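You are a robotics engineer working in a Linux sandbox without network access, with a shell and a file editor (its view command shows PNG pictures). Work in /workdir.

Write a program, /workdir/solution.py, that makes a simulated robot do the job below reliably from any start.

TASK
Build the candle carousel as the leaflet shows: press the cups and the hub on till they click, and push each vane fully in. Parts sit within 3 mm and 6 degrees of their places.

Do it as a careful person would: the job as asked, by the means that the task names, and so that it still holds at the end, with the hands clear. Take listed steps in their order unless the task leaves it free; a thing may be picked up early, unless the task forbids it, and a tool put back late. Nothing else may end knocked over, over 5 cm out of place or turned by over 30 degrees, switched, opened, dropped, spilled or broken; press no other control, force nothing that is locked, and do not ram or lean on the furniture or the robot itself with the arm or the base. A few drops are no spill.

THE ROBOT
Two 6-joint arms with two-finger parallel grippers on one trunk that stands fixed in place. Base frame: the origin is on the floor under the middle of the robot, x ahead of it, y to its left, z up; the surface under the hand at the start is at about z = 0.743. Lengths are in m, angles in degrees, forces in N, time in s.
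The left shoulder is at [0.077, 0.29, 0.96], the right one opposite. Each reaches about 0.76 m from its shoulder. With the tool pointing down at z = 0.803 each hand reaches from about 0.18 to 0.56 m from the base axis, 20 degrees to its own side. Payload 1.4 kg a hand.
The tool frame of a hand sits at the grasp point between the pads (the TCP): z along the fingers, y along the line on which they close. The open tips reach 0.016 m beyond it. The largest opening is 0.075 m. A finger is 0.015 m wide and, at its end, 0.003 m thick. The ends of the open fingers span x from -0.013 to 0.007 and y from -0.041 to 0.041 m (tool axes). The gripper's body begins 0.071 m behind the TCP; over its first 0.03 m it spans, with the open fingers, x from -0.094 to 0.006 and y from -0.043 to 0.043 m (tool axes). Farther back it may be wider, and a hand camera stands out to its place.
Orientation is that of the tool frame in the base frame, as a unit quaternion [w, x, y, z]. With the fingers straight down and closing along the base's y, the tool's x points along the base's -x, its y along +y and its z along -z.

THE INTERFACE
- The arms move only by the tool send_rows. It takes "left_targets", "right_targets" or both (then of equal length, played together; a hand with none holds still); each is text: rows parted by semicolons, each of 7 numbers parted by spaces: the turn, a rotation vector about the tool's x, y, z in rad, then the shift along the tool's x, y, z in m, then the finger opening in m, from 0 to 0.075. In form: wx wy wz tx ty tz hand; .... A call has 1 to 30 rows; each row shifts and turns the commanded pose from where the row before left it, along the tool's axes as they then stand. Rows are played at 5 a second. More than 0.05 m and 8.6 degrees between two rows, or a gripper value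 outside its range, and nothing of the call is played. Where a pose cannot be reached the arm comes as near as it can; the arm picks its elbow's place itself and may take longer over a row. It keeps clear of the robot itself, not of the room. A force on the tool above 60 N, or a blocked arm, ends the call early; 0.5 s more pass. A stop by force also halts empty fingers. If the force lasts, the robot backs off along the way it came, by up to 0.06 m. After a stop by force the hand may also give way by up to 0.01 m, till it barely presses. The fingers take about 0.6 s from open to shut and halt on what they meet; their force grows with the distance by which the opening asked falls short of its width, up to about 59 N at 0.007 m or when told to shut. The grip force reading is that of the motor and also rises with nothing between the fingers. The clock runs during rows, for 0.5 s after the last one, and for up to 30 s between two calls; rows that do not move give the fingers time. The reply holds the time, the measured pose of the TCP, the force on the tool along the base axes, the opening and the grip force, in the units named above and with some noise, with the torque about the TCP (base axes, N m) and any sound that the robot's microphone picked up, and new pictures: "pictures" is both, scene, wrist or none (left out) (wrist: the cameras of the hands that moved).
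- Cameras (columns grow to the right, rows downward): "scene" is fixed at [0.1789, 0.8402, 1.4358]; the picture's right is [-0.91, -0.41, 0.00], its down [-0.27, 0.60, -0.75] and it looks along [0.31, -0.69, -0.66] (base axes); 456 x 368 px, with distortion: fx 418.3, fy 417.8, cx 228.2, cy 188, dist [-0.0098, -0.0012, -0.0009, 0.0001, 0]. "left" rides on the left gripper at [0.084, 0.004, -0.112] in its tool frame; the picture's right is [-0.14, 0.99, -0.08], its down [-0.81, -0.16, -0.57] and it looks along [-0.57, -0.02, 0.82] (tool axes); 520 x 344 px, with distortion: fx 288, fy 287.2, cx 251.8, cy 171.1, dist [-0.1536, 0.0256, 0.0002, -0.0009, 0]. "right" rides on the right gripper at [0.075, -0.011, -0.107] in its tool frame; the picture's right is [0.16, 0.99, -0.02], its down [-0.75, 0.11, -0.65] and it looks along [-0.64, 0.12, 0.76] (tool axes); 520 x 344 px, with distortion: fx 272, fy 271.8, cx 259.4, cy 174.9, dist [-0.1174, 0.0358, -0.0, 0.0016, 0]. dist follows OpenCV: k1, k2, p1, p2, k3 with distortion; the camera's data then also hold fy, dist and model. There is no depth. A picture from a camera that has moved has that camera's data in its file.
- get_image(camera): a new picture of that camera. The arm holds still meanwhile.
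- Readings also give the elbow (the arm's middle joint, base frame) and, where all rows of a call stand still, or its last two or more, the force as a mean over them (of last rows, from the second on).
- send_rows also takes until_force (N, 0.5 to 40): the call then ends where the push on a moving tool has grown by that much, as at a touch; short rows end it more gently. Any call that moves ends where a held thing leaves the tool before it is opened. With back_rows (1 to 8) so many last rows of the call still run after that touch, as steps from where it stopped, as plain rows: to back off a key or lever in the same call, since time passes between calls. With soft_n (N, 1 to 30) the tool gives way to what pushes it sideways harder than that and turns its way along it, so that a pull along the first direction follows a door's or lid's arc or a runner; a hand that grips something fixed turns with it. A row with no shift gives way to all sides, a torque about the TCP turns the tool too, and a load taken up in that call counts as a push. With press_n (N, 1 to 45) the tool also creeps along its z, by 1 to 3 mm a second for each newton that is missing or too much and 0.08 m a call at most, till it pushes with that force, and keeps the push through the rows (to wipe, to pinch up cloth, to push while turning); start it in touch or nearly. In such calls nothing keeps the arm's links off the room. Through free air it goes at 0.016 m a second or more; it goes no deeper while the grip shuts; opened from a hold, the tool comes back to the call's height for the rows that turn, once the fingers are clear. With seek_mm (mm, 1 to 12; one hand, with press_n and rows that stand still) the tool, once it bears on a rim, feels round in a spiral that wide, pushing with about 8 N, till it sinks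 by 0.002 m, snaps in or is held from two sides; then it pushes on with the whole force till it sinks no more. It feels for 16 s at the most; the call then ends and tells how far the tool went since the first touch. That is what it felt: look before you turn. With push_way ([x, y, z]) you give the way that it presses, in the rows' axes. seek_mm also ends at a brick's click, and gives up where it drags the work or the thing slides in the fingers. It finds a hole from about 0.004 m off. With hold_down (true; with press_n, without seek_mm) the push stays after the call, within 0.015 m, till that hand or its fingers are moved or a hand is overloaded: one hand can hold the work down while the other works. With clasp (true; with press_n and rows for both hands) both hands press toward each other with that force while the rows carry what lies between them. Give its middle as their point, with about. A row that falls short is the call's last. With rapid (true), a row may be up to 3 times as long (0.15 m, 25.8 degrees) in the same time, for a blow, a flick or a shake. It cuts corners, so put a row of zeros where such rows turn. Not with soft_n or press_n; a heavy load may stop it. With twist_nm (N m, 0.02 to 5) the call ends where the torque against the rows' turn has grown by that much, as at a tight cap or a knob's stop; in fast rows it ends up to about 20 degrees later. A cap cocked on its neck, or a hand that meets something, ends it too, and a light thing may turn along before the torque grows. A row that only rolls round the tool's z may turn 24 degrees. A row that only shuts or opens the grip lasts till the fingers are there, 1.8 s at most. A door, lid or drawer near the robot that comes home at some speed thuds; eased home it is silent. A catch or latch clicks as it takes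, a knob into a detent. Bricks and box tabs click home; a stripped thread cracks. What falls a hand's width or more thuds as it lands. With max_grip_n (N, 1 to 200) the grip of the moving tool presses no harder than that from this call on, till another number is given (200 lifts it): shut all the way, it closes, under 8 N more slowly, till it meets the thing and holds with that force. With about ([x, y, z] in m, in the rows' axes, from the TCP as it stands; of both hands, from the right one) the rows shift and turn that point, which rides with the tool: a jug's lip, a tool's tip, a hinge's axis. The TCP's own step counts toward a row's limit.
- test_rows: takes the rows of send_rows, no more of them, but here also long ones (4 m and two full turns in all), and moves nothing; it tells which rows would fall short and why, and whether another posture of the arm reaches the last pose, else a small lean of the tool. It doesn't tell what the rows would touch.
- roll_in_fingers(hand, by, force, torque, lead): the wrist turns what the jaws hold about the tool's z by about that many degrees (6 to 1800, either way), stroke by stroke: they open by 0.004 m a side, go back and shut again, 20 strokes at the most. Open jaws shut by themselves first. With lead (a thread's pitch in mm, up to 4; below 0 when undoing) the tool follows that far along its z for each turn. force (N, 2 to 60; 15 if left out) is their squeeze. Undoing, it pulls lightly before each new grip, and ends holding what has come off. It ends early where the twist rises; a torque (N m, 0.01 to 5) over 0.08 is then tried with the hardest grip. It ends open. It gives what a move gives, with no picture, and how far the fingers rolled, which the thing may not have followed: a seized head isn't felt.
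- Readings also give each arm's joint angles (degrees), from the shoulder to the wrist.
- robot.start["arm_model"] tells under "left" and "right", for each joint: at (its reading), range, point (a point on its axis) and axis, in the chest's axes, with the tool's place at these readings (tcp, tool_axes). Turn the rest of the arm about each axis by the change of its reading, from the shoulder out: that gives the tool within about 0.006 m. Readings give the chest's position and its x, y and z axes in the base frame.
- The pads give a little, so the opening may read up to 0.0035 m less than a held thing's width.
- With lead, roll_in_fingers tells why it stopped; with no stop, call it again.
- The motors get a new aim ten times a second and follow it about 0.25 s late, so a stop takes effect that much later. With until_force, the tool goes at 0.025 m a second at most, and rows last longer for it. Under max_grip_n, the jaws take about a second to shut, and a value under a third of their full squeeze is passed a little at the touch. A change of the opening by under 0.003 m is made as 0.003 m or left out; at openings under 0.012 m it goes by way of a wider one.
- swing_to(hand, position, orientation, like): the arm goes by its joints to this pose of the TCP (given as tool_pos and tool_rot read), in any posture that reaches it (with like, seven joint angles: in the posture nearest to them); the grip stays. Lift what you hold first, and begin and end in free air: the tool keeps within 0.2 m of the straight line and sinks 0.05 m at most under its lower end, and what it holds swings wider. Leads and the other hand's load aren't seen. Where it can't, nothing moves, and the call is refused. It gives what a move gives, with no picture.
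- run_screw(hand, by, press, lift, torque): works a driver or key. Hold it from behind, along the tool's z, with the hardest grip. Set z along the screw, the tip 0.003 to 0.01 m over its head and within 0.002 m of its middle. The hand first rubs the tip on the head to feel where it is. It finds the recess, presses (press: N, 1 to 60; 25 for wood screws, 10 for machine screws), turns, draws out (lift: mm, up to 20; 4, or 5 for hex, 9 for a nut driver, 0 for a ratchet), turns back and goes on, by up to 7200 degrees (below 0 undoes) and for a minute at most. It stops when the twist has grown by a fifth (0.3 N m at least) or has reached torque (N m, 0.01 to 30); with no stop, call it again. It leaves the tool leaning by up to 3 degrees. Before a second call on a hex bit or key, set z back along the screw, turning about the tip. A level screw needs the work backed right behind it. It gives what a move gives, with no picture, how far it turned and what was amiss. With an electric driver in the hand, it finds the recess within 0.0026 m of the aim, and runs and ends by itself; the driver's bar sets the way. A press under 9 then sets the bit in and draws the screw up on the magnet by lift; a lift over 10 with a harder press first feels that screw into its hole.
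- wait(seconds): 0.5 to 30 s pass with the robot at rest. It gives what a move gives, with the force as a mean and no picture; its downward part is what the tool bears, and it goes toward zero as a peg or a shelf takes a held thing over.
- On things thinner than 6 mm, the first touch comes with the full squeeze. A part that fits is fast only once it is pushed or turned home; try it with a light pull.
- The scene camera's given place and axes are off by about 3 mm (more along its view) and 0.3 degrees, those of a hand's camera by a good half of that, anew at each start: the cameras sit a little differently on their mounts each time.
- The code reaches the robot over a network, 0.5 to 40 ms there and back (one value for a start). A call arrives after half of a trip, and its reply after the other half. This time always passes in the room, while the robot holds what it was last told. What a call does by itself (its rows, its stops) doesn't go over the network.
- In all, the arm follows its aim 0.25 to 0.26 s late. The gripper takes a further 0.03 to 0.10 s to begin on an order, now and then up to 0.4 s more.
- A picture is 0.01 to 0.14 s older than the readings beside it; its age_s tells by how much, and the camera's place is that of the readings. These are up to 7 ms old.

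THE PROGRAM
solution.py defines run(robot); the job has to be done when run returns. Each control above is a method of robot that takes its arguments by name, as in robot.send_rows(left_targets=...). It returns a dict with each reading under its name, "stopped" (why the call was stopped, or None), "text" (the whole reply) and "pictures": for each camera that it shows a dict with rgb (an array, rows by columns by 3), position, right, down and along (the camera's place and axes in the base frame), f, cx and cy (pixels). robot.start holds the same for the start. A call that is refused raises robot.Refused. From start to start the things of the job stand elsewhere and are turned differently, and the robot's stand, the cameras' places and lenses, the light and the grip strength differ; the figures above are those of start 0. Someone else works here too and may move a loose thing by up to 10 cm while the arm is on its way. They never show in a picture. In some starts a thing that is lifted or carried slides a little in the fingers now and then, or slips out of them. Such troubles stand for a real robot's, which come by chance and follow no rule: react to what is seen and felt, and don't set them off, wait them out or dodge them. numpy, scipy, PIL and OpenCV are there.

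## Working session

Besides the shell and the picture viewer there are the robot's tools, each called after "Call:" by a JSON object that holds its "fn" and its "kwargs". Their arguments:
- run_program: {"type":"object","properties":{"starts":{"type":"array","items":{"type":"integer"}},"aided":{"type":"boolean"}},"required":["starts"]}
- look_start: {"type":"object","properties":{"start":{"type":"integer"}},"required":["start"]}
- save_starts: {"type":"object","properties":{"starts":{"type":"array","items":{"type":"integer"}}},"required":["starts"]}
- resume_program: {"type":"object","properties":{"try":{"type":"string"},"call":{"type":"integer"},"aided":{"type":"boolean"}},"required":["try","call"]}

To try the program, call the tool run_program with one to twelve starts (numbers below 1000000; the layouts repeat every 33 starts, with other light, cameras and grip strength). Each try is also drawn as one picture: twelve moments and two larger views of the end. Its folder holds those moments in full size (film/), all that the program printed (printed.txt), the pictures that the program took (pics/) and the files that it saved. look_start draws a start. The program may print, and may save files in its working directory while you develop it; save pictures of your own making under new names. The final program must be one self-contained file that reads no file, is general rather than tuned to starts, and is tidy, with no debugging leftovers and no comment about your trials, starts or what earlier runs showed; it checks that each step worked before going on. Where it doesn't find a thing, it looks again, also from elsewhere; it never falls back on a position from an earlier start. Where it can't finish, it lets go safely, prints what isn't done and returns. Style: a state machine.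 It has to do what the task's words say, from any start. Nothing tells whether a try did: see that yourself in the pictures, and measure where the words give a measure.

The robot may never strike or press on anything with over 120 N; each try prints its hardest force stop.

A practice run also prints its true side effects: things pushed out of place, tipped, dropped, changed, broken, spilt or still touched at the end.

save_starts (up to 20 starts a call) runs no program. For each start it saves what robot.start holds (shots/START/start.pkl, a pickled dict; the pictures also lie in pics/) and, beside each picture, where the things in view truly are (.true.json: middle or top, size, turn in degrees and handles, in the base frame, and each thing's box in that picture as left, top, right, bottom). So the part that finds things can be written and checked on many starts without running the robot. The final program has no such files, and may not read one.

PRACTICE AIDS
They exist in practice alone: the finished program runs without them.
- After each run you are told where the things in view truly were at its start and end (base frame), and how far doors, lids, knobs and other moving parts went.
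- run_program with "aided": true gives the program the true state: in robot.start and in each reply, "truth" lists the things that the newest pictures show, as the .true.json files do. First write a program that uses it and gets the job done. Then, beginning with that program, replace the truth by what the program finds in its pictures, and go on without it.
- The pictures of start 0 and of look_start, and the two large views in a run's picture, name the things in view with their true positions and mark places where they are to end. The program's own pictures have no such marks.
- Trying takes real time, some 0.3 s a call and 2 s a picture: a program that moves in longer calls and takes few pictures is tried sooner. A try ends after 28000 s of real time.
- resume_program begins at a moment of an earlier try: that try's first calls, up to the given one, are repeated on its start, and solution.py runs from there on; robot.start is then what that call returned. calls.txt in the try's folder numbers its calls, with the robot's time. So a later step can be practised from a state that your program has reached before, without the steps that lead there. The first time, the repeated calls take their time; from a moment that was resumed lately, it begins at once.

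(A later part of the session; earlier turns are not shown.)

```bash
cd /workdir && cat src/h_jobs.py
```

```text
# ---------------------------------------------------------------------------
# Choosing the next job. Costs are rough measures of risk; 1 is about one more grip.
# ---------------------------------------------------------------------------

FULL_SQUEEZE, TAPER_SQUEEZE, LIGHT_SQUEEZE = 200, 15, 5
Job = namedtuple("Job", "manner arm part grip goal")
Prod = namedtuple("Prod", "arm vane start stroke")


class Grip(namedtuple("Grip", "tool width cost squeeze room sink swivels", defaults=[FULL_SQUEEZE, 18 * MM, 0.0, True])):
    """A way to hold a part. The tool's pose is in the part's frame; from there it may sink onto the support."""

    @property
    def opening(self):
        return self.width + self.room


# For each round part: the fingertips' height and reach past the axis, the width there (all in mm), a cost, and the
# squeeze. Tapered parts shoot out of a hard grip.
GRIP_PLACES = {
    "foot": [(32, 6, 5.4, 0, FULL_SQUEEZE)],
    "cup": [(18.5, 2, 23, 0, FULL_SQUEEZE)],
    "candle": [(26, 7, 18, 0, FULL_SQUEEZE), (48, 3, 18, 0.6, FULL_SQUEEZE)],
    "spindle": [(130, 8, 18, 0, FULL_SQUEEZE)],
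    "fir": [(9, 3, 29, 0, FULL_SQUEEZE), (26.5, 3, 24.2, 1.5, TAPER_SQUEEZE), (39.5, 3, 17, 2.0, TAPER_SQUEEZE)],
    "hub": [(31.5, 3, 22, 0, FULL_SQUEEZE)],
}
PITCHES = np.array([-55, -40, -25, 5, 13, 21, 29, 37, 45, 52, 58, 63, 68]) * DEG
# The height and the width at which a fallen part is taken from any side.
WAISTS = {"cup": (13.5, 36), "candle": (42, 18), "spindle": (110, 18), "fir": (17, 29), "hub": (39, 22)}
SPINS = turn(EZ, np.arange(24) * 15 * DEG)
SHUT_TIPS = np.concatenate([HAND_PIECES[0].skin(MM) * (1, way, 1) for way in (1, -1)])
FINGER_FACES = [((-9, 0, 7), (-24, 0, 19)), ((6.6, 0, 7), (24, 0, -1)), ((-1, 4, 7), (0, 24, 4)), ((-1, -4, 7), (0, -24, 4))]
BACK = pose(-45 * MM * EZ)
HOVER = 32 * MM
HOOK_ROOM = 4.5 * MM
FIRM_PUSH = 46
NEVER = 99.0
REGRIP = 2.5


def vane_grips(scale, yaw, along=86, width=43.5, most_lean=32):
    """Grips across a vane, by default where it is widest, the hand looking toward the heading yaw."""
    return [Grip(hand_pose(np.array((along * scale, 0, 3 + 3 * abs(lean))) * MM, yaw, lean) @ pose(np.array((-2.5 - 4 * lean, 0, -16)) * MM),
                 width * scale * MM, 4 * (lean - 8 * DEG) ** 2 - 0.03 * width, room=9 * MM, sink=8 * MM)
            for lean in np.arange(-16, most_lean + 1, 8) * DEG]


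def body_grips(kind, scale):
    return [Grip(hand_pose(EZ * (height * scale + past * np.cos(pitch) + 4 * abs(np.sin(pitch))) * MM, 0, pitch)
                 @ pose((-3 * MM, 0, (past - 16) * MM)), width * scale * MM, cost + abs(pitch - 30 * DEG) / (100 * DEG), squeeze)
            for height, past, width, cost, squeeze in GRIP_PLACES[kind] for pitch in PITCHES]


def grips_of(kind, scale):
    """The grips with which a part can be fitted. A cup tips under a hard push unless both fingertips stand flat on its dish."""
    if kind == "vane":
        return vane_grips(scale, np.pi)
    if kind == "cup":
        return [Grip(hand_pose((14 * scale + 2) * MM * EZ, 0, lean) @ pose(np.array((-2.5 - 20 * lean, 0, -16)) * MM),
                     23 * scale * MM, (lean / (5 * DEG)) ** 2, FULL_SQUEEZE, 7 * MM, 8 * MM, False) for lean in np.array([0, 3, 5]) * DEG]
    return body_grips(kind, scale)


def spare_grips(part):
    """Further grips, for moving a part that stands or lies awkwardly."""
    if part.kind == "vane":
        return vane_grips(part.scale, 0) + [grip for yaw in (0, np.pi) for grip in vane_grips(part.scale, yaw, 12, 16, 48)]
    height, width = np.multiply(WAISTS[part.kind], part.scale * MM)
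    return body_grips(part.kind, part.scale) * (part.kind == "cup") + [
        Grip(hand_pose(height * EZ, 0, pitch) @ pose((-2 * MM, 0, -12 * MM)), width, REGRIP, room=12 * MM)
        for pitch in np.arange(-180, 180, 8) * DEG if part.fallen and abs(abs(pitch) - tilt_of(part.pose)) < 55 * DEG]


def hooks_of(vane, pull):
    """The ways to set the fingertips behind a vane's long edge, each with the pose into which it turns the vane.

    Both tips side by side set that edge square to the pull; shut and sideways they reach farther.
    """
    side, hooks = -np.sign(vane.pose[:3, 1] @ pull), []
    edge = pose(np.array((74, 19.4 * side, 0)) * vane.scale * MM, EZ * side * 102.3 * DEG)
    square = pose((vane.pose @ edge)[:3, 3], EZ * heading(-pull))
    for pitch, roll in itertools.product(np.arange(20, 61, 5) * DEG, (0, -90 * DEG, 90 * DEG)):
        tool = hand_pose((0, 14 * MM * side, -6 * MM), 0, pitch, roll) @ pose(-FINGER_TIP[0] + 4.5 * MM * EX * bool(roll))
        points = carry(tool, SHUT_TIPS)
        tool = square @ nudged(tool, (HOOK_ROOM - points[abs(points[:, 2]) < 2 * MM, 0].min()) * EX)
        hooks.append((Grip(inverse(vane.pose) @ tool, 0.0, pitch + abs(roll), room=24 * MM * (not roll)),
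                      vane.pose if roll else square @ inverse(edge)))
    return hooks


def prods_of(vane, looseness):
    """Poses that set a face of the shut fingers before the outer end of a fitted vane, their costs, and the stroke that pushes it in.

    A drooping vane jams unless its end is lifted on the way.
    """
    seat, run_up = vane.seat, min(creep_of(vane) + 2 * looseness, 14 * MM) + 8 * MM
    way = 0.5 * EZ - seat.outward
    start = pose(carry(seat.pose, 0.1 * vane.scale * EX) - 3 * MM * EZ - run_up * way, EZ * heading(seat.outward))
    (rolls, leans, yaws), tools = combinations(range(-90, 91, 15), (4, -12), (0, 20, -20)) * DEG, []
    for point, normal in FINGER_FACES:
        face, across = pose(np.multiply(point, MM)), unit(np.cross(EZ, normal))
        face[:3, :3] = np.c_[-unit(np.array(normal)), across, unit(np.cross(across, normal))]
        tools.append(start @ turn(EZ, yaws) @ turn(EY, leans) @ turn(EX, -rolls) @ inverse(face))
    costs = (rolls + 0.2) ** 2 + 0.7 * (yaws != 0) + 0.9 * (leans < 0)
    return np.concatenate(tools), np.tile(costs, len(tools)), (run_up + 7 * MM) * way


def clear_of_each_other(prods):
    (centres, radii), (others, sizes) = (prod.arm.balls_at(prod.arm.calibration.posture(prod.start)[0]) for prod in prods)
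    return (length(centres[:, None] - others) - radii[:, None] - sizes).min() > ARM_GAP + 35 * MM


def fewest_touches(vanes, touches, looseness):
    """The cheapest sequence of touches, each a cost and one or two prods, that serves the vanes as far as they can be reached.

    Each touch shakes the vanes that were served before it, so the loosest vane comes last.
    """
    if not vanes:
        return 0, []
    last = max(vanes, key=looseness)
    cost, rest = fewest_touches([vane for vane in vanes if vane is not last], touches, looseness)
    choices = [(cost + 25, rest)]
    for extra, prods in touches:
        others = [vane for vane in vanes if all(vane is not prod.vane for prod in prods)]
        if last not in others and len(others) + len(prods) == len(vanes):
            cost, rest = fewest_touches(others, touches, looseness)
            choices.append((cost + extra + 3 + 2 * max(map(looseness, others), default=0) / MM, rest + [prods]))
    return min(choices, key=lambda choice: choice[0])


def easiest(space, tools, costs, way_out, to_see=None, pressing=False, limit=NEVER):
    """Of tool poses to work in, come to and leave again: the cost and the number of the best."""
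    arm = space.arm
    postures, margins = zip(*(arm.calibration.posture(poses) for poses in (tools, tools @ BACK, pose(way_out) @ tools)))
    postures, margin = np.array(postures), np.min(margins, 0)
    costs = costs + (postures[0, :, 4:] ** 2) @ (0.5, 0.1) + np.clip(1 - margin / (10 * DEG), 0, 1) + NEVER * (margin < 1.5 * DEG)
    if pressing:
        costs = costs + (np.maximum(FIRM_PUSH - arm.lasting_push(postures[0]), 0) / 12) ** 2
    least, best = NEVER, 0
    for number in np.argsort(costs):
        if costs[number] >= min(least, limit):
            break
        gap = space.gaps(postures[:, number], 10 * MM).min()
        cost = costs[number] + (10 * MM - gap) / (4 * MM) + NEVER * (gap < 2 * MM)
        if cost < least and to_see is not None:
            cost += space.hidden(to_see, tools[number])
        if pressing and cost < least:
            posture = postures[0, number]
            cost += 3 * (not space.allows(posture - arm.calibration.values[0] + np.outer((10, 22, 34, FIRM_PUSH), arm.bend(posture))))
        if cost < least:
            least, best = cost, number
    return least, best


def spins_of(kind):
    return SPINS[:1] if kind == "vane" else SPINS


def seating(space, seat, grips, limit=NEVER):
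    """The best of the grips for bringing a part onto a seat: cost, grip, and the part's turn on the seat."""
    grips, spins = [grip for grip in grips if grip.cost < NEVER] or grips, spins_of(seat.kind)
    tools = np.concatenate([nudged(seat.pose, 3 * MM * EZ * (not seat.base)) @ spins @ grip.tool for grip in grips])
    shut = ROOT_SKIN[ROOT_SKIN[:, 2] < -20 * MM] + EY * min(grip.width for grip in grips) / 2
    space.load(max(grip.opening for grip in grips)).add(np.r_[shut, shut * (1, -1, 1)])
    cost, number = easiest(space, tools, np.repeat([grip.cost for grip in grips], len(spins)), seat.outward * (seat.depth + HOVER),
                           seat.entrance, bool(seat.base) and FITTINGS[seat.kind].clicks, limit)
    return cost, grips[number // len(spins)], spins[number % len(spins)]


def cheapest(options):
    cost, choice = min(options, key=lambda option: option[0], default=(NEVER, None))
    return choice if cost < NEVER else None


class Planner:
    def __init__(self, bench):
        self.bench, self.site, self.whim = bench, None, 0.0

    def varied(self, grips):
        """After setbacks the costs are shaken, so that the same thing is not tried again and again."""
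        return [grip._replace(cost=grip.cost + self.whim * self.bench.random.random()) for grip in grips]

    def pickings(self, arm, part, at=None, without=(), spare=()):
        """Each grip, turned round the part as suits the arm best, with the cost of taking the part that way."""
        space, spins, found = self.bench.space(arm, [part, *without], True), spins_of(part.kind), []
        for grip in self.varied([*grips_of(part.kind, part.scale), *spare]):
            tools = (part.pose if at is None else at) @ spins @ grip.tool
            cost, number = easiest(space.load(grip.opening), tools, grip.cost + 2 * abs(tools[:, 2, 1]), 20 * MM * EZ)
            found.append(grip._replace(tool=spins[number] @ grip.tool, cost=cost))
        return found

    def choose_site(self):
        """Where the foot should stand: near both arms, clear of the vanes, with few parts in its way there."""
        bench, foot = self.bench, self.bench.foot
        small = bench.loose("cup", "candle", "spindle", "fir", "hub")
        sites = np.r_[[foot.place[:2]], grid((0.36, -0.25), (0.7, 0.2), 0.01)]
        paths = np.linspace(foot.place[:2], sites, 12)
        fixed = cKDTree(bench.points([*foot.family(), *small])[:, :2]).query(paths)[0]
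        costs = NEVER * ((bench.inside(sites) < 0.07) | (fixed.min(0) < min(0.125 * bench.scale, fixed[0, 0] - MM)))
        costs += 0.7 * (length(sites - sites[0]) > 0) + length(sites - sites[0])
        costs += sum(self.obstructs(part, paths) for part in small)
        reaches = np.array([length(sites - shoulder(side)[:2]) for side in SIDES])
        costs += (np.maximum(reaches.min(0) - 0.45, 0) / 0.03) ** 2 + ((np.maximum(reaches - 0.52, 0) / 0.06) ** 2).sum(0)
        for vane in bench.loose("vane"):
            costs += (np.maximum(0.3 - length(sites - vane.middle()[:2]), 0) / 0.04) ** 2
        return sites[costs.argmin()]

    def obstructs(self, part, paths):
        """For each path of the foot, whether it comes closer to the part than is safe."""
        gaps = cKDTree(part.skin()[::4, :2]).query(paths)[0] - 0.112 * self.bench.scale
        return gaps.min(0) < np.minimum(10 * MM, gaps[0] - MM)

    def spots(self, part, near):
        """Free places on the table for a part, with costs; those at a handy distance from the given arms are cheap."""
        bench = self.bench
        places, skin = grid((0.26, -0.5), (0.66, 0.5), 0.01), SKINS[part.kind] - SKINS[part.kind].mean(0)
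        radius = length(skin[:, :2 + part.fallen]).max() * part.scale
        room = cKDTree(bench.points([part])[::3, :2]).query(places)[0] - radius
        lane = np.linspace(bench.foot.place[:2], bench.foot.place[:2] if self.site is None else self.site, 12)
        room = np.minimum(room, cKDTree(lane).query(places)[0] - 0.125 * bench.scale - radius)
        costs = np.maximum(0.06 - room, 0) / 0.03 + NEVER * ((room < 0.015) | (bench.inside(places) < min(radius, 0.04)))
        costs += sum((abs(length(places - shoulder(arm.side)[:2]) - 0.42) / 0.12) ** 2 for arm in near)
        for _ in range(8):
            place = places[costs.argmin()]
            if costs.min() < NEVER:
                yield costs.min(), np.array([*place, bench.table])
            costs = costs + NEVER * (length(places - place) < 0.05)

    def berths(self, part, arm, taker):
        """Seats on the table, with costs. A fallen part that cannot be stood up at once is laid crosswise before the taker."""
        tilts = [tilt for tilt in RESTING_TILTS[part.kind] if tilt * DEG < tilt_of(part.pose) + 25 * DEG or part is arm.held]
        for (cost, place), (stage, tilt) in itertools.product(self.spots(part, {arm, taker}), enumerate(tilts)):
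            for yaw in (100, 140, 180, 220, 260) if part.kind == "vane" else (100, 260) if tilt else (0,):
                at = pose(place, EZ * (taker.bearing(place) + yaw * DEG)) @ resting_pose(part.kind, tilt * DEG, part.scale)
                yield cost + 2 * REGRIP * stage, Seat(part.kind, None, at)

    def way_down(self, space, grips):
        """A berth for the part in the hand, and its turn there. If the hand has no room over the table, it lets go a little above."""
        arm = space.arm
        for drop in (0, 4 * MM, 9 * MM):
            berths = [(extra, Seat(berth.kind, None, nudged(berth.pose, drop * EZ))) for extra, berth in self.berths(arm.held, arm, arm)]
            ways = [(extra, berth, *seating(space, berth, grips)) for extra, berth in berths]
            way = cheapest((extra + cost, (berth, spin)) for extra, berth, cost, _, spin in ways if drop or tilt_of(berth.pose) < DEG)
            if way:
                return way
        raise Setback(f"no place for the {arm.held.kind}")

    def shift(self, part, taker=None):
        """Jobs, with costs, that put the part on a free spot, which the taker reaches if there is one."""
        least = NEVER
        for arm in self.bench.arms:
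            grips, space = self.pickings(arm, part, spare=spare_grips(part)), self.bench.space(arm, [part], True)
            for extra, berth in self.berths(part, arm, taker or arm) if min(grip.cost for grip in grips) < NEVER else ():
                cost, grip, _ = seating(space, berth, grips, least - extra)
                if cost + extra < least:
                    spare = spare_grips(part) if tilt_of(berth.pose) > DEG else ()
                    again = min(grip.cost for grip in self.pickings(taker or arm, part, berth.pose, spare=spare))
                    if again < (NEVER if spare else REGRIP - 1):
                        least = min(least, cost + extra + max(again, 0))
                        yield cost + extra + max(again, 0), Job("carry", arm, part, grip, berth)

    def unblock(self, part):
        """Jobs that take away a neighbour which keeps the hands from the part."""
        for other in self.bench.loose("cup", "candle", "spindle", "fir", "hub"):
            if other is not part and length(other.place - part.place) < 0.25:
                if min(grip.cost for arm in self.bench.arms for grip in self.pickings(arm, part, without=[other])) < NEVER:
                    yield from self.shift(other)

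    def slide(self, part, goal, manner="slide", grips=None, arms=None):
        """Jobs that move the part to the goal without lifting it."""
        path, spins = line(part.pose, goal, 0.03), spins_of(part.kind)
        for arm in arms or self.bench.arms:
            start, way = (self.bench.space(arm, without, True) for without in ([part], part.family()))
            for grip in self.varied(grips or grips_of(part.kind, part.scale)):
                tools = path[:, None] @ spins @ grip.tool
                postures, margins = (np.array(column) for column in zip(*map(arm.calibration.posture, tools)))
                costs = grip.cost + postures[-1, :, 4:] ** 2 @ (0.5, 0.1) + NEVER * (margins.min(0) < 3 * DEG)
                costs += NEVER * ~arm.reaches(tools[-1] @ BACK)
                for number in np.flatnonzero(costs < NEVER):
                    costs[number] += NEVER * (way.load(grip.opening).gaps(postures[1:, number], 6 * MM).min() < 4 * MM)
                cost, number = easiest(start.load(grip.opening), tools[0], costs, 0 * EZ)
                yield cost, Job(manner, arm, part, grip._replace(tool=spins[number] @ grip.tool), goal)

    def spin(self, part, angle):
        """Jobs that turn the part by the angle, or by as much of it as one grip can."""
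        angle /= np.ceil(abs(angle) / (91 * DEG))
        for share in (1, 0.5):
            for cost, job in self.slide(part, part.pose @ turn(EZ, share * angle), "twirl" if part.seat else "slide"):
                yield cost / share + 1 / share, job

    def rake(self, vane, arm):
        """Jobs that draw a vane to where the arm can take it, along the rails if it lies on them."""
        frame, first, last = self.bench.rails
        pull, farthest = unit((shoulder(arm.side) - vane.middle()) * (1, 1, 0)), 0.1
        if vane.place[2] > self.bench.table + 0.6 * RAIL_HEIGHT:
            toward = np.sign(pull @ frame[:3, 1])
            pull, farthest = toward * frame[:3, 1], toward * ((last if toward > 0 else first) - carry(inverse(frame), vane.place)[1])
        others = cKDTree(np.concatenate([part.skin()[::3] for part in self.bench.parts if part is not vane]))
        hooks = [(hook, left) for hook, left in hooks_of(vane, pull) if arm.reaches(vane.pose @ hook.tool)]
        for distance in np.arange(0.005, farthest + 0.012, 0.01) if abs(vane.pose[:3, 1] @ pull) > 0.7 else ():
            stroke, again = distance * pull, {}
            for hook, left in hooks:
                end = nudged(left, stroke)
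                if (hook.room or 0.02 < distance < 0.06) and others.query(carry(end, SKINS["vane"][::5] * vane.scale))[0].min() > 8 * MM:
                    if hook.room not in again:
                        again[hook.room] = min(REGRIP + 0.5, *(grip.cost for grip in self.pickings(arm, vane, end)))
                    for cost, job in self.slide(vane, nudged(vane.pose, stroke), "rake", [hook], [arm]):
                        yield cost + 2 * again[hook.room] - 2 * distance, job._replace(goal=(stroke, end))

    def touches(self, vanes):
        """The ways to push one of the vanes in with one hand, or two of them against each other with both hands, with costs."""
        singles = []
        for arm in self.bench.arms:
            space = self.bench.space(arm, (), True).load(0)
            for vane in vanes:
                tools, costs, stroke = prods_of(vane, self.bench.looseness(vane))
                costs = costs + self.whim * self.bench.random.random(len(costs)) + NEVER * ~arm.reaches(pose(stroke) @ tools)
                cost, number = easiest(space, tools, costs, 0 * EZ)
                singles += [(cost, Prod(arm, vane, tools[number], stroke))] if cost < NEVER else []
        return [(cost, [prod]) for cost, prod in singles] + [
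            (cost + more + 0.5 * one.vane.seat.outward @ two.vane.seat.outward + 4 * self.whim, [one, two])
            for (cost, one), (more, two) in itertools.combinations(singles, 2)
            if one.arm is not two.arm and one.vane.seat.outward @ two.vane.seat.outward < 0 and clear_of_each_other([one, two])]

    def prod(self, vanes):
        """The job that pushes these vanes home, or else one that turns them into better reach."""
        hub, least, best = vanes[0].seat.base, np.inf, None
        start, risk = hub.pose, REGRIP + 30 * (max(map(creep_of, hub.riders())) > 9 * MM)
        for angle in np.array([0, 15, -15, 30, -30, 60, -60, 90]) * DEG:
            effort = bool(angle) * risk + abs(angle)
            if effort + 1.5 * len(vanes) < least:
                hub.pose = start @ turn(EZ, angle)
                cost, touches = fewest_touches(vanes, self.touches(vanes), self.bench.looseness)
                hub.pose = start
                if touches and effort + cost < least:
                    job = cheapest(self.spin(hub, angle)) if angle else Job("prod", None, hub, None, touches)
                    least, best = (effort + cost, job) if job else (least, best)
        return best

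    def fetch(self, parts, arm):
        """Jobs that bring one of the parts to where the arm can take it well."""
        jobs = [option for part in parts for option in self.shift(part, arm)]
        jobs += [option for part in parts if part.kind == "vane" for option in self.rake(part, arm)]
        return jobs if cheapest(jobs) else [option for part in parts for option in self.unblock(part)]

    def best_turn(self, table, seats, arm, grips, limit):
        """The cost of seating a part with one of the grips, if below the limit, and the turn that the table needs first."""
        start, least, best = table.pose, NEVER, 0
        step = 360 if FITTINGS[seats[0].kind].count == 1 else 90 if table is self.bench.foot else 15
        for angle in np.outer(np.arange(0, 181, step), (DEG, -DEG)).ravel()[1:]:
            effort = bool(angle) + abs(angle) / (180 * DEG)
            if effort + min(grip.cost for grip in grips) < min(least, limit) - 0.2:
                table.pose = start @ turn(EZ, angle)
                space = self.bench.space(arm, (), True)
                cost = effort + min(seating(space, seat, grips, min(least, limit) - effort)[0] for seat in seats)
                if cost < min(least, limit) - 0.2:
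                    least, best = cost, angle
        table.pose = start
        return least, best

    def options(self, kind, parts):
        """Costs of the ways to fit one of these parts, each with a function that gives its first job."""
        bench, seats, found, pickings = self.bench, self.bench.free_seats(kind), [], {}
        table = bench.foot if kind == "candle" else seats[0].base
        for arm in bench.arms:
            space, pickings[arm] = bench.space(arm, (), True), [self.pickings(arm, part) for part in parts]
            for (part, grips), seat in itertools.product(zip(parts, pickings[arm]), seats):
                cost, grip, _ = seating(space, seat, grips)
                found.append((cost, lambda job=Job("carry", arm, part, grip, seat): job))
        for arm in bench.arms:
            grips = [min(alike, key=lambda grip: grip.cost) for alike in zip(*pickings[arm])]
            cost, angle = self.best_turn(table, seats, arm, grips, min(cost for cost, _ in found))
            job = cheapest(self.spin(table, angle)) if angle else None
            found += [(cost, lambda job=job: job)] if job else []
        regrip, limit = REGRIP * (1 + min(part.shifts for part in parts)), min(cost for cost, _ in found)
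        handy = [grip._replace(cost=max(grip.cost, 0) + regrip) for grip in grips_of(kind, bench.scale)]
        return found + [(self.best_turn(table, seats, arm, handy, limit)[0], lambda arm=arm: cheapest(self.fetch(parts, arm)))
                        for arm in bench.arms]

    def next_job(self, kind):
        bench, foot = self.bench, self.bench.foot
        if self.site is None:
            self.site = self.choose_site()
        if bench.loose("spindle") and length(self.site - foot.place[:2]) > 15 * MM:
            lane = np.linspace(foot.place[:2], self.site, 12)
            blocking = [part for part in bench.loose("cup", "candle", "spindle", "fir", "hub") if self.obstructs(part, lane)]
            moves = [option for part in blocking for option in self.shift(part)]
            # On its way the foot is turned, so that a gap between the candles will face the nearer arm.
            toward = min((shoulder(side)[:2] - self.site for side in SIDES), key=length)
            angle = wrap(heading(toward) - heading(foot.pose[:3, 0]) - 45 * DEG, 90 * DEG)
            goal = nudged(foot.pose, [*(self.site - foot.place[:2]), 0], EZ * angle)
            job = cheapest(moves if blocking else self.slide(foot, goal))
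            if job:
                return job
        self.site = foot.place[:2]
        groups = [bench.loose(kind)]
        if kind == "vane":
            # The row beside the carousel goes first, before fitted vanes hang over it.
            gaps = [abs((vane.middle() - foot.place) @ bench.rails[0][:3, 0]) for vane in groups[0]]
            groups.insert(0, [vane for vane, gap in zip(groups[0], gaps) if gap < min(gaps) + 0.06])
        plans = (plan for parts in groups for cost, plan in sorted(self.options(kind, parts), key=lambda option: option[0]) if cost < NEVER)
        return next(filter(None, (plan() for plan in plans)), None)
```

```bash
cd /workdir && cat src/g_bench.py
```

```text
# ---------------------------------------------------------------------------
# The bench: what is known of the scene, and moving and looking in it.
# ---------------------------------------------------------------------------

REST = np.array([20, -12, 10, 65, 0, 0]) * DEG
TOUR = np.array([(-30, -25, 35, 40, -10, 30), (-35, 5, 5, 70, -5, -10), (-45, 25, -5, 65, 10, 20), (-50, 30, -20, 76, 35, -70),
                 (-35, 5, 20, 65, 20, -70), (-30, -15, 20, 70, 25, -70), (0, -20, 30, 70, -35, -75), (0, 5, 0, 70, -10, 10),
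                 (-5, 0, 20, 75, 30, 35), (10, -20, 15, 75, 0, 55), (25, -20, 30, 65, -20, 75), (50, 10, 0, 70, -35, 50),
                 (40, 0, 5, 76, -25, -15), (30, -10, 45, 20, 10, -45)]) * DEG
GAZE = unit(np.array([-0.33, 0, 0.94]))
USUAL_TABLE = 0.743
TRAVEL_HEIGHT = 0.11


def mirrored(arm, posture):
    return posture * np.where(np.array(JOINT_AXES) == 1, 1, SIDES[arm.side])


def grid(low, high, step):
    return combinations(*(np.arange(a, b + step / 2, step) for a, b in zip(low, high))).T


class Bench:
    def __init__(self, robot):
        self.arms = []
        self.arms += [Arm(robot, side, self.arms) for side in SIDES]
        self.foot, self.parts, self.clutter = None, [], np.zeros((1, 3))
        self.table, self.scale = USUAL_TABLE, None
        self.unseen_height, self.daring = 0.09, 0.0
        self.borders, self.rails, self.creeps = None, None, [[], [], []]
        self.random = np.random.default_rng(0)

    def all(self, kind):
        return [part for part in self.parts if part.kind == kind]

    def loose(self, *kinds):
        return [part for part in self.parts if part.kind in kinds and not part.seat]

    def astray(self):
        return [part for part in self.parts if part.missed > 1]

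    def besides(self, part):
        return [thing for thing in self.parts + self.arms if thing is not part]

    def free_seats(self, kind):
        return [seat for part in self.foot.family() for seat in part.seats if seat.kind == kind and not seat.part]

    def undone(self):
        """How many parts of each kind are still to be fitted, in the leaflet's order."""
        counts = {kind: fitting.count - len(self.all(kind)) + len(self.loose(kind)) for kind, fitting in FITTINGS.items()}
        return {kind: count for kind, count in counts.items() if count}

    def next_kind(self):
        return next(iter(self.undone()), None)

    def resting(self, without=()):
        return [part for part in self.parts if part not in without and all(part is not arm.held for arm in self.arms)]

    def points(self, without=()):
        return np.concatenate([self.clutter] + [part.skin() for part in self.resting(without)])

    def inside(self, places):
        """How far the places lie within the patch of table over which the kit was spread."""
        return -(places[..., :2] @ self.borders[:, :2].T + self.borders[:, 2]).max(-1)

    def space(self, arm, without=(), alone=False):
        return Space(arm, self.table + self.unseen_height - 3 * MM, self.table + TRAVEL_HEIGHT, self.resting(without),
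                     self.clutter, [mirrored(arm.other, REST)] if alone else [arm.other.posture, *arm.other.claims], self.daring)

    def dare(self, plan, *arguments):
        """What the plan gives with the least daring that gives anything."""
        for self.daring in (0.0, 2 * MM, 4.5 * MM):
            result = plan(*arguments)
            if result:
                return result
        self.daring = 0.0
        return None

    def go(self, arm, posture):
        arm.trim = np.zeros(6)
        arm.follow(self.space(arm).route(arm.posture, posture))

    def move(self, arm, goal):
        if not arm.reaches(goal, 0):
            raise Setback("a pose is out of reach")
        self.go(arm, arm.calibration.posture(goal)[0])

    def rise(self, arm, height):
        arm.glide(self.space(arm).above(arm.tool, height))

    def rest(self, arm):
        if abs(arm.posture - mirrored(arm, REST)).max() > 3 * DEG:
            self.go(arm, mirrored(arm, REST))

    def showing(self, part, views):
        """Those of the views in which the part should be well seen."""
        return [view for view in views if length(part.middle() - view.eye) < 0.6 and len(outline_of(part, view, self.besides(part))[0]) >= 25]

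    def likeness(self, part, views):
        return likeness(part.kind, part.pose, part.scale, views, self.besides(part))

    def look(self, arm):
        """A view from where the arm is. Counts for each loose part how many views in a row have failed to show it."""
        view = arm.look()
        for part in self.resting():
            if not part.seat and self.showing(part, [view]):
                part.missed = part.missed + 1 if self.likeness(part, [view]) < 0.25 else 0
        return view

    def viewpoints(self, arm, points, shunned, distance, slope):
        """Poses of the hand for seeing the points across the shunned directions, the best first."""
        target = points.mean(0)
        yaws, pitches, extras = combinations(np.arange(-90, 91, 15) * DEG, np.arange(0, 61, 10) * DEG, (0, 0.04, 0.09, 0.16, 0.25, 0.36))
        poses = hand_pose(target, arm.bearing(target) + yaws, pitches) @ pose(-arm.lens - np.outer(distance + extras, GAZE))
        sights = poses[:, :3, :3] @ GAZE
        costs = 4 * extras + 0.6 * abs(np.arcsin(-sights[:, 2]) - slope) + 0.05 * abs(yaws)
        costs += np.max([(sights @ way) ** 2 for way in shunned] or [0], 0)
        space, queue = self.space(arm), sorted((costs[number], number, False) for number in np.flatnonzero(arm.reaches(poses, 4 * DEG)))
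        while queue:
            cost, number, checked = heapq.heappop(queue)
            if checked:
                yield poses[number]
            elif space.gap(poses[number]) > 20 * MM:
                hidden = [thing.hides(points, carry(poses[number], arm.lens)) for thing in self.parts + [arm.other]]
                heapq.heappush(queue, (cost + 2 * np.any(hidden, 0).mean(), number, True))

    def look_at(self, arm, points, apart_from=(), distance=0.25, slope=50 * DEG, across=()):
        """A list with a view of the points from another side than the given views, or an empty one if the arm can get none."""
        points = np.atleast_2d(points)
        shunned = [*across, *(unit(points.mean(0) - view.eye) for view in apart_from)]
        for at in itertools.islice(self.viewpoints(arm, points, shunned, distance, slope), 0, 30, 10):
            try:
                self.move(arm, at)
            except NoWay:
                continue
            return [self.look(arm)]
        return []

    def tour(self, wander):
        """Views of the whole table from many postures of both arms."""
        views = []
        for arm in self.arms:
            self.rest(arm.other)
            arm.spread()
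            for posture in TOUR[::int(SIDES[arm.side])]:
                posture = mirrored(arm, posture) + wander * self.random.uniform(-1, 1, 6) * (1, 0, 0, 0.5, 1, 2)
                if not self.parts or self.space(arm).gaps([posture])[0] > 20 * MM:
                    self.go(arm, posture)
                    views.append(arm.look())
        return views

    def get_bearings(self, overview):
        """Calibrate the arms, find the foot, which tells the table's height and the kit's size, and then the other parts."""
        marks, misfit = calibrate(overview.views, [arm.calibration for arm in self.arms])
        for self.foot in find_standing("foot", 1, overview, self.table, None, []) if misfit < 2 else ():
            self.parts, self.table, self.scale = [self.foot], self.foot.place[2], self.foot.scale
            for kind in ("spindle", "candle", "fir", "hub", "vane", "cup"):
                floor = self.table + RAIL_HEIGHT * self.scale * (kind == "vane")
                self.parts += find_standing(kind, FITTINGS[kind].count, overview, floor, self.scale, self.parts)
            self.map_surroundings(marks)

    def find_foot(self, overview):
        """Find the foot again, with all that it carries, if it has been moved. Tells whether its place is known."""
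        if self.foot in self.astray():
            for found in find_standing("foot", 1, overview, self.table, self.scale, self.resting(self.foot.family())):
                self.foot.pose, self.foot.missed = nudged(self.foot.pose, found.place - self.foot.place), 0
                for part in self.foot.family():
                    follow_turn(part, nearest_views(overview.views, part.place, 4), self.parts)
        return self.foot not in self.astray()

    def nearest_arms(self, place):
        return sorted(self.arms, key=lambda arm: length(place - shoulder(arm.side)) + bool(arm.held))

    def look_around(self, arm, place, distance, slopes):
        views = []
        self.rest(arm.other)
        arm.spread()
        for slope in slopes:
            views += self.look_at(arm, place, views, distance, slope * DEG)
        return views

    def trace(self, kind, overview):
        """Add a part that has strayed, if the overview and then closer looks show one. Tells whether they did."""
        scene = self.table, self.scale, self.resting(), self.free_seats(kind)
        for guess in find_strayed(kind, overview, *scene)[:2]:
            place = guess.middle()
            views = self.look_around(self.nearest_arms(place)[0], place, 0.2, (65, 40, 40)) + nearest_views(overview.views, place, 3)
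            for part in find_strayed(kind, Overview(views, place[:2] - 0.13, place[:2] + 0.13), *scene):
                self.parts.append(part)
                self.note_seat(part, views)
                return True
        return False

    def note_seat(self, part, views):
        """Count a part as fitted if the views show it in a seat."""
        for seat in self.free_seats(part.kind):
            if length(part.place - seat.pose[:3, 3]) < 25 * MM and not FITTINGS[part.kind].clicks:
                fit({seat.base: freedoms((4, 4, 1), (0, 0, 3))}, views, self.besides(seat.base))
                if length(part.place - seat.pose[:3, 3]) < (14 if part.kind == "vane" else 5) * MM:
                    part.seat, seat.part = seat, part
                    return

    def map_surroundings(self, marks):
        """Note the patch of table in use, the vanes' ribbed rest, and the marks seen on other things."""
        kit = np.concatenate([part.skin()[::3] for part in self.parts])
        self.borders = ConvexHull(kit[:, :2]).equations
        marks = marks[(marks[:, 2] > self.table) & (cKDTree(kit[:, :2]).query(marks[:, :2])[0] > 20 * MM)]
        marks = marks[(cKDTree(marks).query(marks, 3)[0][:, 2] < 40 * MM) & (self.inside(marks) < 0) & (marks[:, 0] > 0.2)]
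        clouds = [self.clutter, marks]
        vanes = self.all("vane")
        if vanes:
            frame = pose(self.table * EZ, EZ * heading(np.mean([vane.pose[:3, 0] for vane in vanes], 0)))
            tabs = carry(inverse(frame), [vane.place for vane in vanes])[:, :2]
            low, high = tabs.min(0) - (0.01, 0.04), tabs.max(0) + (0.1 * self.scale + 0.015, 0.04)
            ribs = itertools.product(np.add.outer(tabs[:, 0], RAILS * self.scale).ravel(), np.arange(low[1], high[1], 3 * MM))
            clouds += [carry(frame, grid([*low, MM], [*high, MM], 10 * MM)), carry(frame, [(x, y, RAIL_HEIGHT - 4 * MM) for x, y in ribs])]
            self.rails = frame, tabs[:, 1].min(), tabs[:, 1].max()
        self.clutter = np.concatenate(clouds)

    def confirm(self, part, views, doubt):
        """Refine the part's pose, and make sure that the newest view shows it there."""
        tilt, small = 2 * (tilt_of(part.pose) > 10 * DEG), part.kind in ("cup", "candle", "fir")
        fit({part: freedoms((doubt, doubt, 1.5), (tilt, tilt, max(tilt, 0.7 * doubt * (not small))), 0.025 * small)}, views, self.besides(part))
        part.scale = self.scale
        newest = self.showing(part, views)[-1:]
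        if newest and self.likeness(part, newest) < 0.33:
            self.miss(part)
        self.check()

    def measure_fan(self, hub):
        """Find where the hub and its vanes are, and note how far each vane has crept since it was last seen or pushed."""
        before = {vane: creep_of(vane) for vane in hub.riders()}
        views = [view for arm in self.arms for view in self.look_around(arm, hub.place - 0.03 * EZ, 0.3, (70, 35))]
        follow_turn(hub, views, self.parts)
        for vane in hub.riders():
            if follow_creep(vane, views, self.parts) < 0.3:
                self.unseat(vane)
        ways = {vane: freedoms((2, 1, 1), (1, 1, 1), axes=vane.pose[:3, :3]) for vane in hub.riders()}
        fit({hub: freedoms((2, 2, 1.5), (0.5, 0.5, 1)), **ways}, views, self.parts)
        for vane in ways:
            self.creeps_like(vane).append(min(creep_of(vane) - before[vane], 6 * MM))

    def creeps_like(self, vane):
        """The creeps noted for this vane's slot and for the opposite one, which holds alike."""
        return self.creeps[vane.seat.base.seats.index(vane.seat) % 3]

    def looseness(self, vane):
        """How far one touch of the fan is likely to shake this vane outward."""
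        return max(sum(self.creeps_like(vane)) + MM, 0) / (len(self.creeps_like(vane)) + 0.5)

    def miss(self, part):
        (self.foot if part.seat else part).missed = 2

    def unseat(self, part):
        part.seat.part = part.seat = None
        self.miss(part)

    def check(self):
        for part in self.astray():
            raise Setback(f"a {part.kind} is not where it was")
```

```bash
cd /workdir && cat src/d_arm.py src/e_plan.py; cat dev/ed.py
```

```text
# ---------------------------------------------------------------------------
# Driving the arms. Poses are true ones; only an arm's aim and read_tool are in the motors' terms.
# ---------------------------------------------------------------------------

STIFFNESS = np.array([80, 80, 80, 10, 10, 10])
FRICTION_LAG = np.array([0.15, 0.31, 0.16, 0.16, 0.19, 0.16]) * DEG
GIVE = 0.22 * MM
WIDE_OPEN = 0.075
PINCH = np.array([3, 0, 14]) * MM
HAND_PIECES = [Piece(corners / MM) for corners in (FINGER_TIP, FINGER_ROOT, PALM)]
ROOT_SKIN = HAND_PIECES[1].skin(9 * MM)
FINGER_SKIN = np.r_[FINGER_TIP, HAND_PIECES[0].skin(5 * MM), ROOT_SKIN]
LINK_BALLS = [(6, np.mgrid[-86:0:12, -36:37:12, -79:-78].reshape(3, -1).T * MM, 14),
              (6, np.linspace((-44, 0, -105), (-44, 0, -190), 6) * MM, 32), (6, [(-0.08, 0, -0.1)], 20),
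              (3, np.linspace((74, 0, 45), (74, 0, 80), 3) * MM, 40), (3, np.linspace((0, 0, 0), (50, 0, 50), 3) * MM, 40),
              (2, np.linspace((0, 0, 45), (245, 0, 60), 9) * MM, 40), (1, np.linspace((0, 0, 90), (0, 0, 270), 7) * MM, 40)]


def hand_hides(tool, width, points, eye):
    points, eye = carry(inverse(tool), points), carry(inverse(tool), eye)
    hidden = HAND_PIECES[2].hides(points, eye)
    for piece, way in itertools.product(HAND_PIECES[:2], (1, -1)):
        hidden |= piece.hides(points * (1, way, 1) - EY * width / 2, eye * (1, way, 1) - EY * width / 2)
    return hidden


def line(start, goal, step):
    count = int(max(length(goal[:3, 3] - start[:3, 3]), 0.15 * length(rotvec_of(goal @ inverse(start)))) / step) + 1
    return np.array([between(start, goal, k / count) for k in range(count + 1)])


def strokes(size, count, turning):
    """Shifts to and fro in the xy plane, which turn by an angle each row and grow to this size."""
    steps = np.arange(count)
    return ring(turning * steps, np.interp(steps, (0, count - 5, count - 1), (0.25, 1, 0)) * size * np.sin(0.8 * steps))


class Setback(Exception):
    """A step did not work; the scene has to be looked at anew."""


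class Arm:
    def __init__(self, robot, side, arms):
        self.robot, self.side, self.arms = robot, side, arms
        self.calibration = Calibration(side)
        self.angles, self.play, self.trim = None, np.zeros(6), np.zeros(6)
        self._note(robot.start)
        self.aim, self.adrift, self.opening = self.read_tool, True, WIDE_OPEN
        self.held, self.hold, self.claims = None, None, []
        self.sounds, self.pushing = "", 0.0
        picture = robot.start["pictures"][side]
        self.lens = carry(inverse(self.read_tool), picture["position"])

    @property
    def other(self):
        return next(arm for arm in self.arms if arm is not self)

    @property
    def tool(self):
        return self.calibration.correction(self.angles, self.play) @ self.read_tool

    @property
    def posture(self):
        return self.calibration.posture(self.tool)[0]

    def bearing(self, place):
        return heading(place - shoulder(self.side))

    def reaches(self, poses, margin=2 * DEG):
        return self.calibration.posture(np.asarray(poses))[1] > margin

    def balls(self, width):
        """Balls that cover the arm: the link, centre and radius of each."""
        camera = self.lens + (0.006, 0, -0.012)
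        groups = [(6, (FINGER_SKIN + EY * width / 2) * (1, way, 1), 0.5) for way in (1, -1)]
        groups += [(6, [camera], 20), (6, np.linspace((-0.015, 0, -0.125), camera, 10), 12)] + LINK_BALLS
        return [np.concatenate(column) for column in zip(*[
            (np.full(len(centres), link), centres, np.full(len(centres), radius * MM)) for link, centres, radius in groups])]

    def balls_at(self, posture):
        links, centres, radii = self.balls(self.width)
        frames = self.calibration.frames(posture)[links]
        return np.einsum("nij,nj->ni", frames[:, :3, :3], centres) + frames[:, :3, 3], radii

    def hides(self, points, eye):
        if length(carry(self.tool, self.lens) - eye) < 0.02:
            return np.zeros(len(points), bool)
        return hand_hides(self.tool, self.width, points, eye)

    def _note(self, reply):
        w, x, y, z = reply[self.side + "_tool_rot"]
        self.read_tool = pose(reply[self.side + "_tool_pos"], Rotation.from_quat([x, y, z, w]).as_rotvec())
        before, self.angles = self.angles, posture_for(self.side, self.read_tool)[0]
        if before is not None:
            self.play = np.clip(self.play + (self.angles - before) / (0.135 * DEG), -1, 1)
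        self.width = reply[self.side + "_gripper_width"]
        self.force = np.array(reply.get(self.side + "_mean force", reply[self.side + "_contact_force"]))

    def _call(self, name, **arguments):
        try:
            reply = getattr(self.robot, name)(**arguments)
        except self.robot.Refused as refusal:
            self.adrift = self.other.adrift = True
            raise Setback(f"{name} was refused: {refusal}") from refusal
        for arm in self.arms:
            arm._note(reply)
            if arm.held:
                arm.held.pose = arm.tool @ arm.hold
        self.sounds += " ".join(str(value) for key, value in reply.items() if key == "heard")
        return reply

    def relax(self):
        """Aim at the place where the tool is. This makes the aim known again after a stop, unless the robot refuses it."""
        self.aim = self.read_tool
        x, y, z, w = Rotation.from_matrix(self.aim[:3, :3]).as_quat()
        with contextlib.suppress(Setback):
            self._call("swing_to", hand=self.side, position=self.aim[:3, 3].tolist(), orientation=[w, x, y, z])
            self.adrift = False

    def _rows(self, postures):
        if self.adrift:
            self.relax()
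        rows = []
        for goal in tool_at(self.side, postures):
            start, step = self.aim, inverse(self.aim) @ goal
            count = int(max(length(step[:3, 3]) / 0.048, length(rotvec_of(step)) / (8.3 * DEG))) + 1
            for k in range(count):
                step = inverse(self.aim) @ between(start, goal, (k + 1) / count)
                row = np.r_[rotvec_of(step), step[:3, 3], self.opening].round(4)
                self.aim = self.aim @ pose(row[3:6], row[:3])
                rows.append(" ".join(f"{value:.4f}" for value in row))
        return rows

    def drive(self, *postures, **options):
        """Play a list of motor postures, one a row. A second list is played by the other arm meanwhile."""
        self.pushing = 0.0
        rows = {arm.side: arm._rows(each) for arm, each in zip((self, self.other), postures)}
        for first in range(0, len(rows[self.side]), 30):
            reply = self._call("send_rows", **{side + "_targets": "; ".join(rows[side][first:first + 30]) for side in rows}, **options)
            trouble = reply["stopped"] or next((key for key in reply if "out of reach" in key), None)
            if trouble:
                self.adrift = self.other.adrift = True
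                raise Setback(trouble)

    def stay(self, rows, **options):
        if self.adrift:
            self.relax()
        self.drive([posture_for(self.side, self.aim)[0]] * rows, **options)

    def leads(self, postures, force=np.zeros(3)):
        """Motor postures for true ones; each joint is led by what its friction and a push with this force take."""
        ways = np.clip(np.diff(postures, axis=0, prepend=[self.posture]) / (0.18 * DEG), -1, 1)
        motors = [self.calibration.motor_angles(posture, way) for posture, way in zip(postures, ways)]
        return motors + FRICTION_LAG * ways + self.trim + self.bend(postures, force)

    def follow(self, postures, force=np.zeros(3)):
        self.drive(self.leads(postures, force))

    def glide(self, goal, step=12 * MM):
        """Move the tool on a straight line."""
        self.follow(self.calibration.posture(line(self.tool, goal, step)[1:])[0])

    def settle(self, goal, within=1.0 * MM, tries=7):
        """Bring the fingertips, or the end of what they hold, to the goal more closely than friction lets one move do."""
        point = self.hold[:3, 3] if self.held else PINCH
        for attempt in range(tries):
            self.glide(goal)
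            if length(carry(self.tool, point) - carry(goal, point)) < within + 0.15 * MM * attempt:
                return
            self.trim = np.clip(self.trim + 0.3 * (self.calibration.posture(goal)[0] - self.posture), -DEG, DEG)

    def bend(self, posture, force=-EZ):
        """How far beyond their places the joints must aim for the fingertips to push with this force."""
        frames = link_frames(self.side, posture)
        levers = (frames[..., 6:, :, :] @ pose(PINCH))[..., :3, 3] - frames[..., :6, :3, 3]
        return np.cross(joint_axes(frames), levers) @ force / STIFFNESS

    def rub(self, at, force, shifts):
        """Keep up a light push while the tool is drawn aside by one shift a row."""
        self.follow(self.calibration.posture(pose(shifts) @ at)[0], force)

    def lasting_push(self, posture):
        """The force with which the arm can go on pushing down without counting as blocked."""
        ahead = inverse(tool_at(self.side, posture)) @ tool_at(self.side, posture + 35 * self.bend(posture))
        angle = Rotation.from_matrix(ahead[..., :3, :3]).magnitude()
        return 35 / np.maximum(length(ahead[..., :3, 3]) / 0.195, angle / (37 * DEG))

    def push(self, at, forces, rocking=0.0):
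        """Push down with one force a row, while a torque of the given size circles to work the part in."""
        posture = self.calibration.posture(at)[0]
        torques = ring(0.8 * np.arange(len(forces)), rocking) @ joint_axes(link_frames(self.side, posture)).T
        self.drive(self.calibration.motor_angles(posture, self.play) + np.outer(forces, self.bend(posture)) + torques / STIFFNESS)
        self.pushing = forces[-1]

    def ease(self):
        """Take the load off the tool without moving it."""
        for _ in range(2):
            self.drive([self.angles] * 2)

    def fingers(self, opening):
        self.opening = float(np.clip(opening, 0, WIDE_OPEN))
        self.stay(4)

    def shut(self, squeeze, rows=8):
        self.opening = 0.0
        self.stay(rows, max_grip_n=squeeze)

    def spread(self):
        """Empty fingers open wide with the next move, out of the camera's way."""
        self.opening = self.opening if self.held else WIDE_OPEN

    def look(self):
        self.stay(1)
        return View(self.robot.get_image(camera=self.side)["pictures"][self.side], self)


# ---------------------------------------------------------------------------
# Finding free ways for an arm.
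# ---------------------------------------------------------------------------

BODY_SECTIONS = [((-1, -1), (0.125, 0.95)), ((-1, 0.74), (0.175, 0.86))]
ARM_GAP = 22 * MM
ROOMY = 25 * MM


class NoWay(Setback):
    """An arm found no free way, and has not moved."""


class Space:
    """The room that one arm has, with given finger width and load, among things and the other arm.

    Where there is no other way, all gaps may be counted as wider by a little, the daring.
    """

    def __init__(self, arm, floor, cruise, parts, clutter, other_postures, daring):
        self.arm, self.floor, self.cruise, self.parts, self.daring = arm, floor, cruise, parts, daring
        things = np.concatenate([clutter] + [part.skin() for part in parts])
        voxels = np.floor(things / (7 * MM)) @ (1, 1e3, 1e6)
        self.fine, self.coarse = (cKDTree(cloud, balanced_tree=False) for cloud in (things, things[np.unique(voxels, return_index=True)[1]]))
        centres, radii = map(np.concatenate, zip(*map(arm.other.balls_at, other_postures)))
        self.other = [(cKDTree(centres[radii == radius]), radius + ARM_GAP) for radius in set(radii)]
        self.other_box = centres.min(0) - 0.13, centres.max(0) + 0.13
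        self.load(max(arm.width, arm.opening), arm.held, arm.hold)

    def load(self, width, part=None, hold=None):
        self.links, self.centres, self.radii = self.arm.balls(width)
        return self.add(carry(hold, SKINS[part.kind][::len(SKINS[part.kind]) // 250] * part.scale)) if part else self

    def add(self, points):
        """Let further points ride with the tool."""
        self.links, self.radii = np.r_[self.links, [6] * len(points)], np.r_[self.radii, [0] * len(points)]
        self.centres = np.r_[self.centres, points]
        return self

    def _spread(self, postures):
        """Where the balls are, and how far their centres are from the robot's trunk and the arm's own upper half."""
        links = self.arm.calibration.frames(postures)
        centres = np.empty((len(links), len(self.links), 3))
        for link in np.unique(self.links):
            mine = self.links == link
            centres[:, mine] = self.centres[mine] @ links[:, link, :3, :3].transpose(0, 2, 1) + links[:, None, link, :3, 3]
        upper = (centres - links[:, None, 1, :3, 3]) @ links[:, 1, :3, :3]
        upper[..., 2] -= np.clip(upper[..., 2], 0, LINKS[1, 2])
        own = [length(upper) - 55 * MM] + [length(centres[..., ::2] - centres[..., ::2].clip(*box)) for box in BODY_SECTIONS]
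        return centres, np.where(self.links == 6, np.min(own, 0), np.inf)

    def allows(self, aims):
        """Whether the motors may be aimed at these postures."""
        return joint_margin(aims).min() > 0 and (self._spread(aims)[1] > self.radii).all()

    def gaps(self, postures, enough=ROOMY):
        """How far the arm is from touching anything in each posture, as far as that is less than enough."""
        centres, own = self._spread(postures)
        gaps = np.minimum(centres[..., 2] - self.floor, own)
        thin, close = np.broadcast_to(self.radii < 5 * MM, gaps.shape), (centres == centres.clip(*self.other_box)).all(2)
        checks = [(self.fine, 0, thin, MM), (self.coarse, MM, ~thin, 0.04)] + [(*cloud, close, 0.04) for cloud in self.other]
        for tree, extra, chosen, largest in checks:
            if chosen.any():
                gaps[chosen] = np.minimum(gaps[chosen], tree.query(centres[chosen], distance_upper_bound=enough + extra + largest)[0] - extra)
        return np.minimum((gaps - self.radii).min(1) + self.daring, enough)

    def gap(self, *poses, enough=ROOMY):
        postures, margins = self.arm.calibration.posture(np.array(poses))
        return self.gaps(postures, enough).min() if margins.min() > 2 * DEG else -1.0

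    def hidden(self, points, tool):
        """The share of the points that parts hide from the hand's camera."""
        return np.any([part.hides(points, carry(tool, self.arm.lens)) for part in self.parts], 0).mean()

    def lowness(self, postures):
        """How far the hand or its load is below the height at which it should travel."""
        tools, mine = self.arm.calibration.frames(postures)[:, 6, 2], self.links == 6
        return np.maximum(self.cruise - tools[:, 3] - (tools[:, :3] @ self.centres[mine].T - self.radii[mine]).min(1), 0)

    def above(self, tool, height):
        """A pose of the tool that is up to this much higher, with a free straight way to it."""
        inward, need = unit((shoulder(self.arm.side) - tool[:3, 3]) * (1, 1, 0)), min(self.gap(tool) - MM, 5 * MM)
        for share, back in itertools.product((1, 0.6, 0.3), (0, 0.4, 0.8)):
            higher = nudged(tool, share * height * (EZ + back * inward))
            if self.arm.reaches(higher) and self.gap(*line(tool, higher, 0.012)[1:]) > need:
                return higher
        return tool

    def route(self, start, goal):
        """Postures, one a row, that lead from start to goal; near both, the way may be as narrow and low as it is there."""
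        def distance(a, b):
            return length((a - b) * (0.45, 0.45, 0.35, 0.22, 0.17, 0.12))

        def steps(a, b, stride):
            return np.linspace(a, b, int(distance(a, b) / stride) + 2)[1:]

        def free(a, b):
            postures = steps(a, b, 0.015)
            away = np.c_[distance(postures, start), distance(postures, goal)]
            need = np.minimum((end_gaps + 0.12 * care * away).min(1), ROOMY * care) - 2 * MM
            batches = np.array_split(random.permutation(len(postures)), len(postures) // 8 + 1)
            return ((self.lowness(postures) < np.maximum(end_lows - (care - 0.6) * away, 0).max(1) + 0.02).all()
                    and all((self.gaps(postures[batch]) > need[batch]).all() for batch in batches))

        end_gaps, end_lows, care = self.gaps([start, goal]), self.lowness([start, goal]), 1.0
        random = np.random.default_rng(0)
        trees, way = [[[start]], [[goal]]], [start, goal] if free(start, goal) else None
        for n in range(0 if way else 1500):
            care = max(1 - n / 1000, 0.35)
            mine, theirs = trees[n % 2], trees[1 - n % 2]
            lure = start + (goal - start) * random.random()
            lure[1:3] += ((-10 * DEG, 0) - lure[1:3]) * random.random()
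            lure = np.clip(lure + random.normal(0, min(5 + n / 10, 30) * DEG, 6), JOINT_LOW + 8 * DEG, JOINT_HIGH - 8 * DEG)
            branch = mine[distance(np.array([branch[-1] for branch in mine]), lure).argmin()]
            via = steps(branch[-1], lure, random.uniform(0.03, 0.2))[0]
            if abs(via[1:4].sum() - 60 * DEG) < 90 * DEG and via[2] > -60 * DEG and free(branch[-1], via):
                mine.append(branch + [via])
                rest = theirs[distance(np.array([branch[-1] for branch in theirs]), via).argmin()]
                if free(via, rest[-1]):
                    way = (mine[-1] + rest[::-1])[::-1 if n % 2 else 1]
                    break
        if way is None:
            raise NoWay(f"no free way for the {self.arm.side} arm")
        for i in range(len(way) - 2, 0, -1):
            if free(way[i - 1], way[i + 1]):
                del way[i]
        return np.concatenate([steps(a, b, 0.03) for a, b in zip(way, way[1:])])
def sub(f,a,b):
    f='/workdir/src/'+[n for n in __import__('os').listdir('/workdir/src') if n.startswith(f+'_')][0]
    s=open(f).read(); assert s.count(a)==1,(f,a,s.count(a)); open(f,'w').write(s.replace(a,b))
def cut(f,a,b,new):
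    """replace from the start of a up to (not including) b; b=None: to the end"""
    f='/workdir/src/'+[n for n in __import__('os').listdir('/workdir/src') if n.startswith(f+'_')][0]
    s=open(f).read(); assert s.count(a)==1,(f,a,s.count(a)); i=s.index(a); j=len(s) if b is None else s.index(b,i+1); open(f,'w').write(s[:i]+new+s[j:])
```

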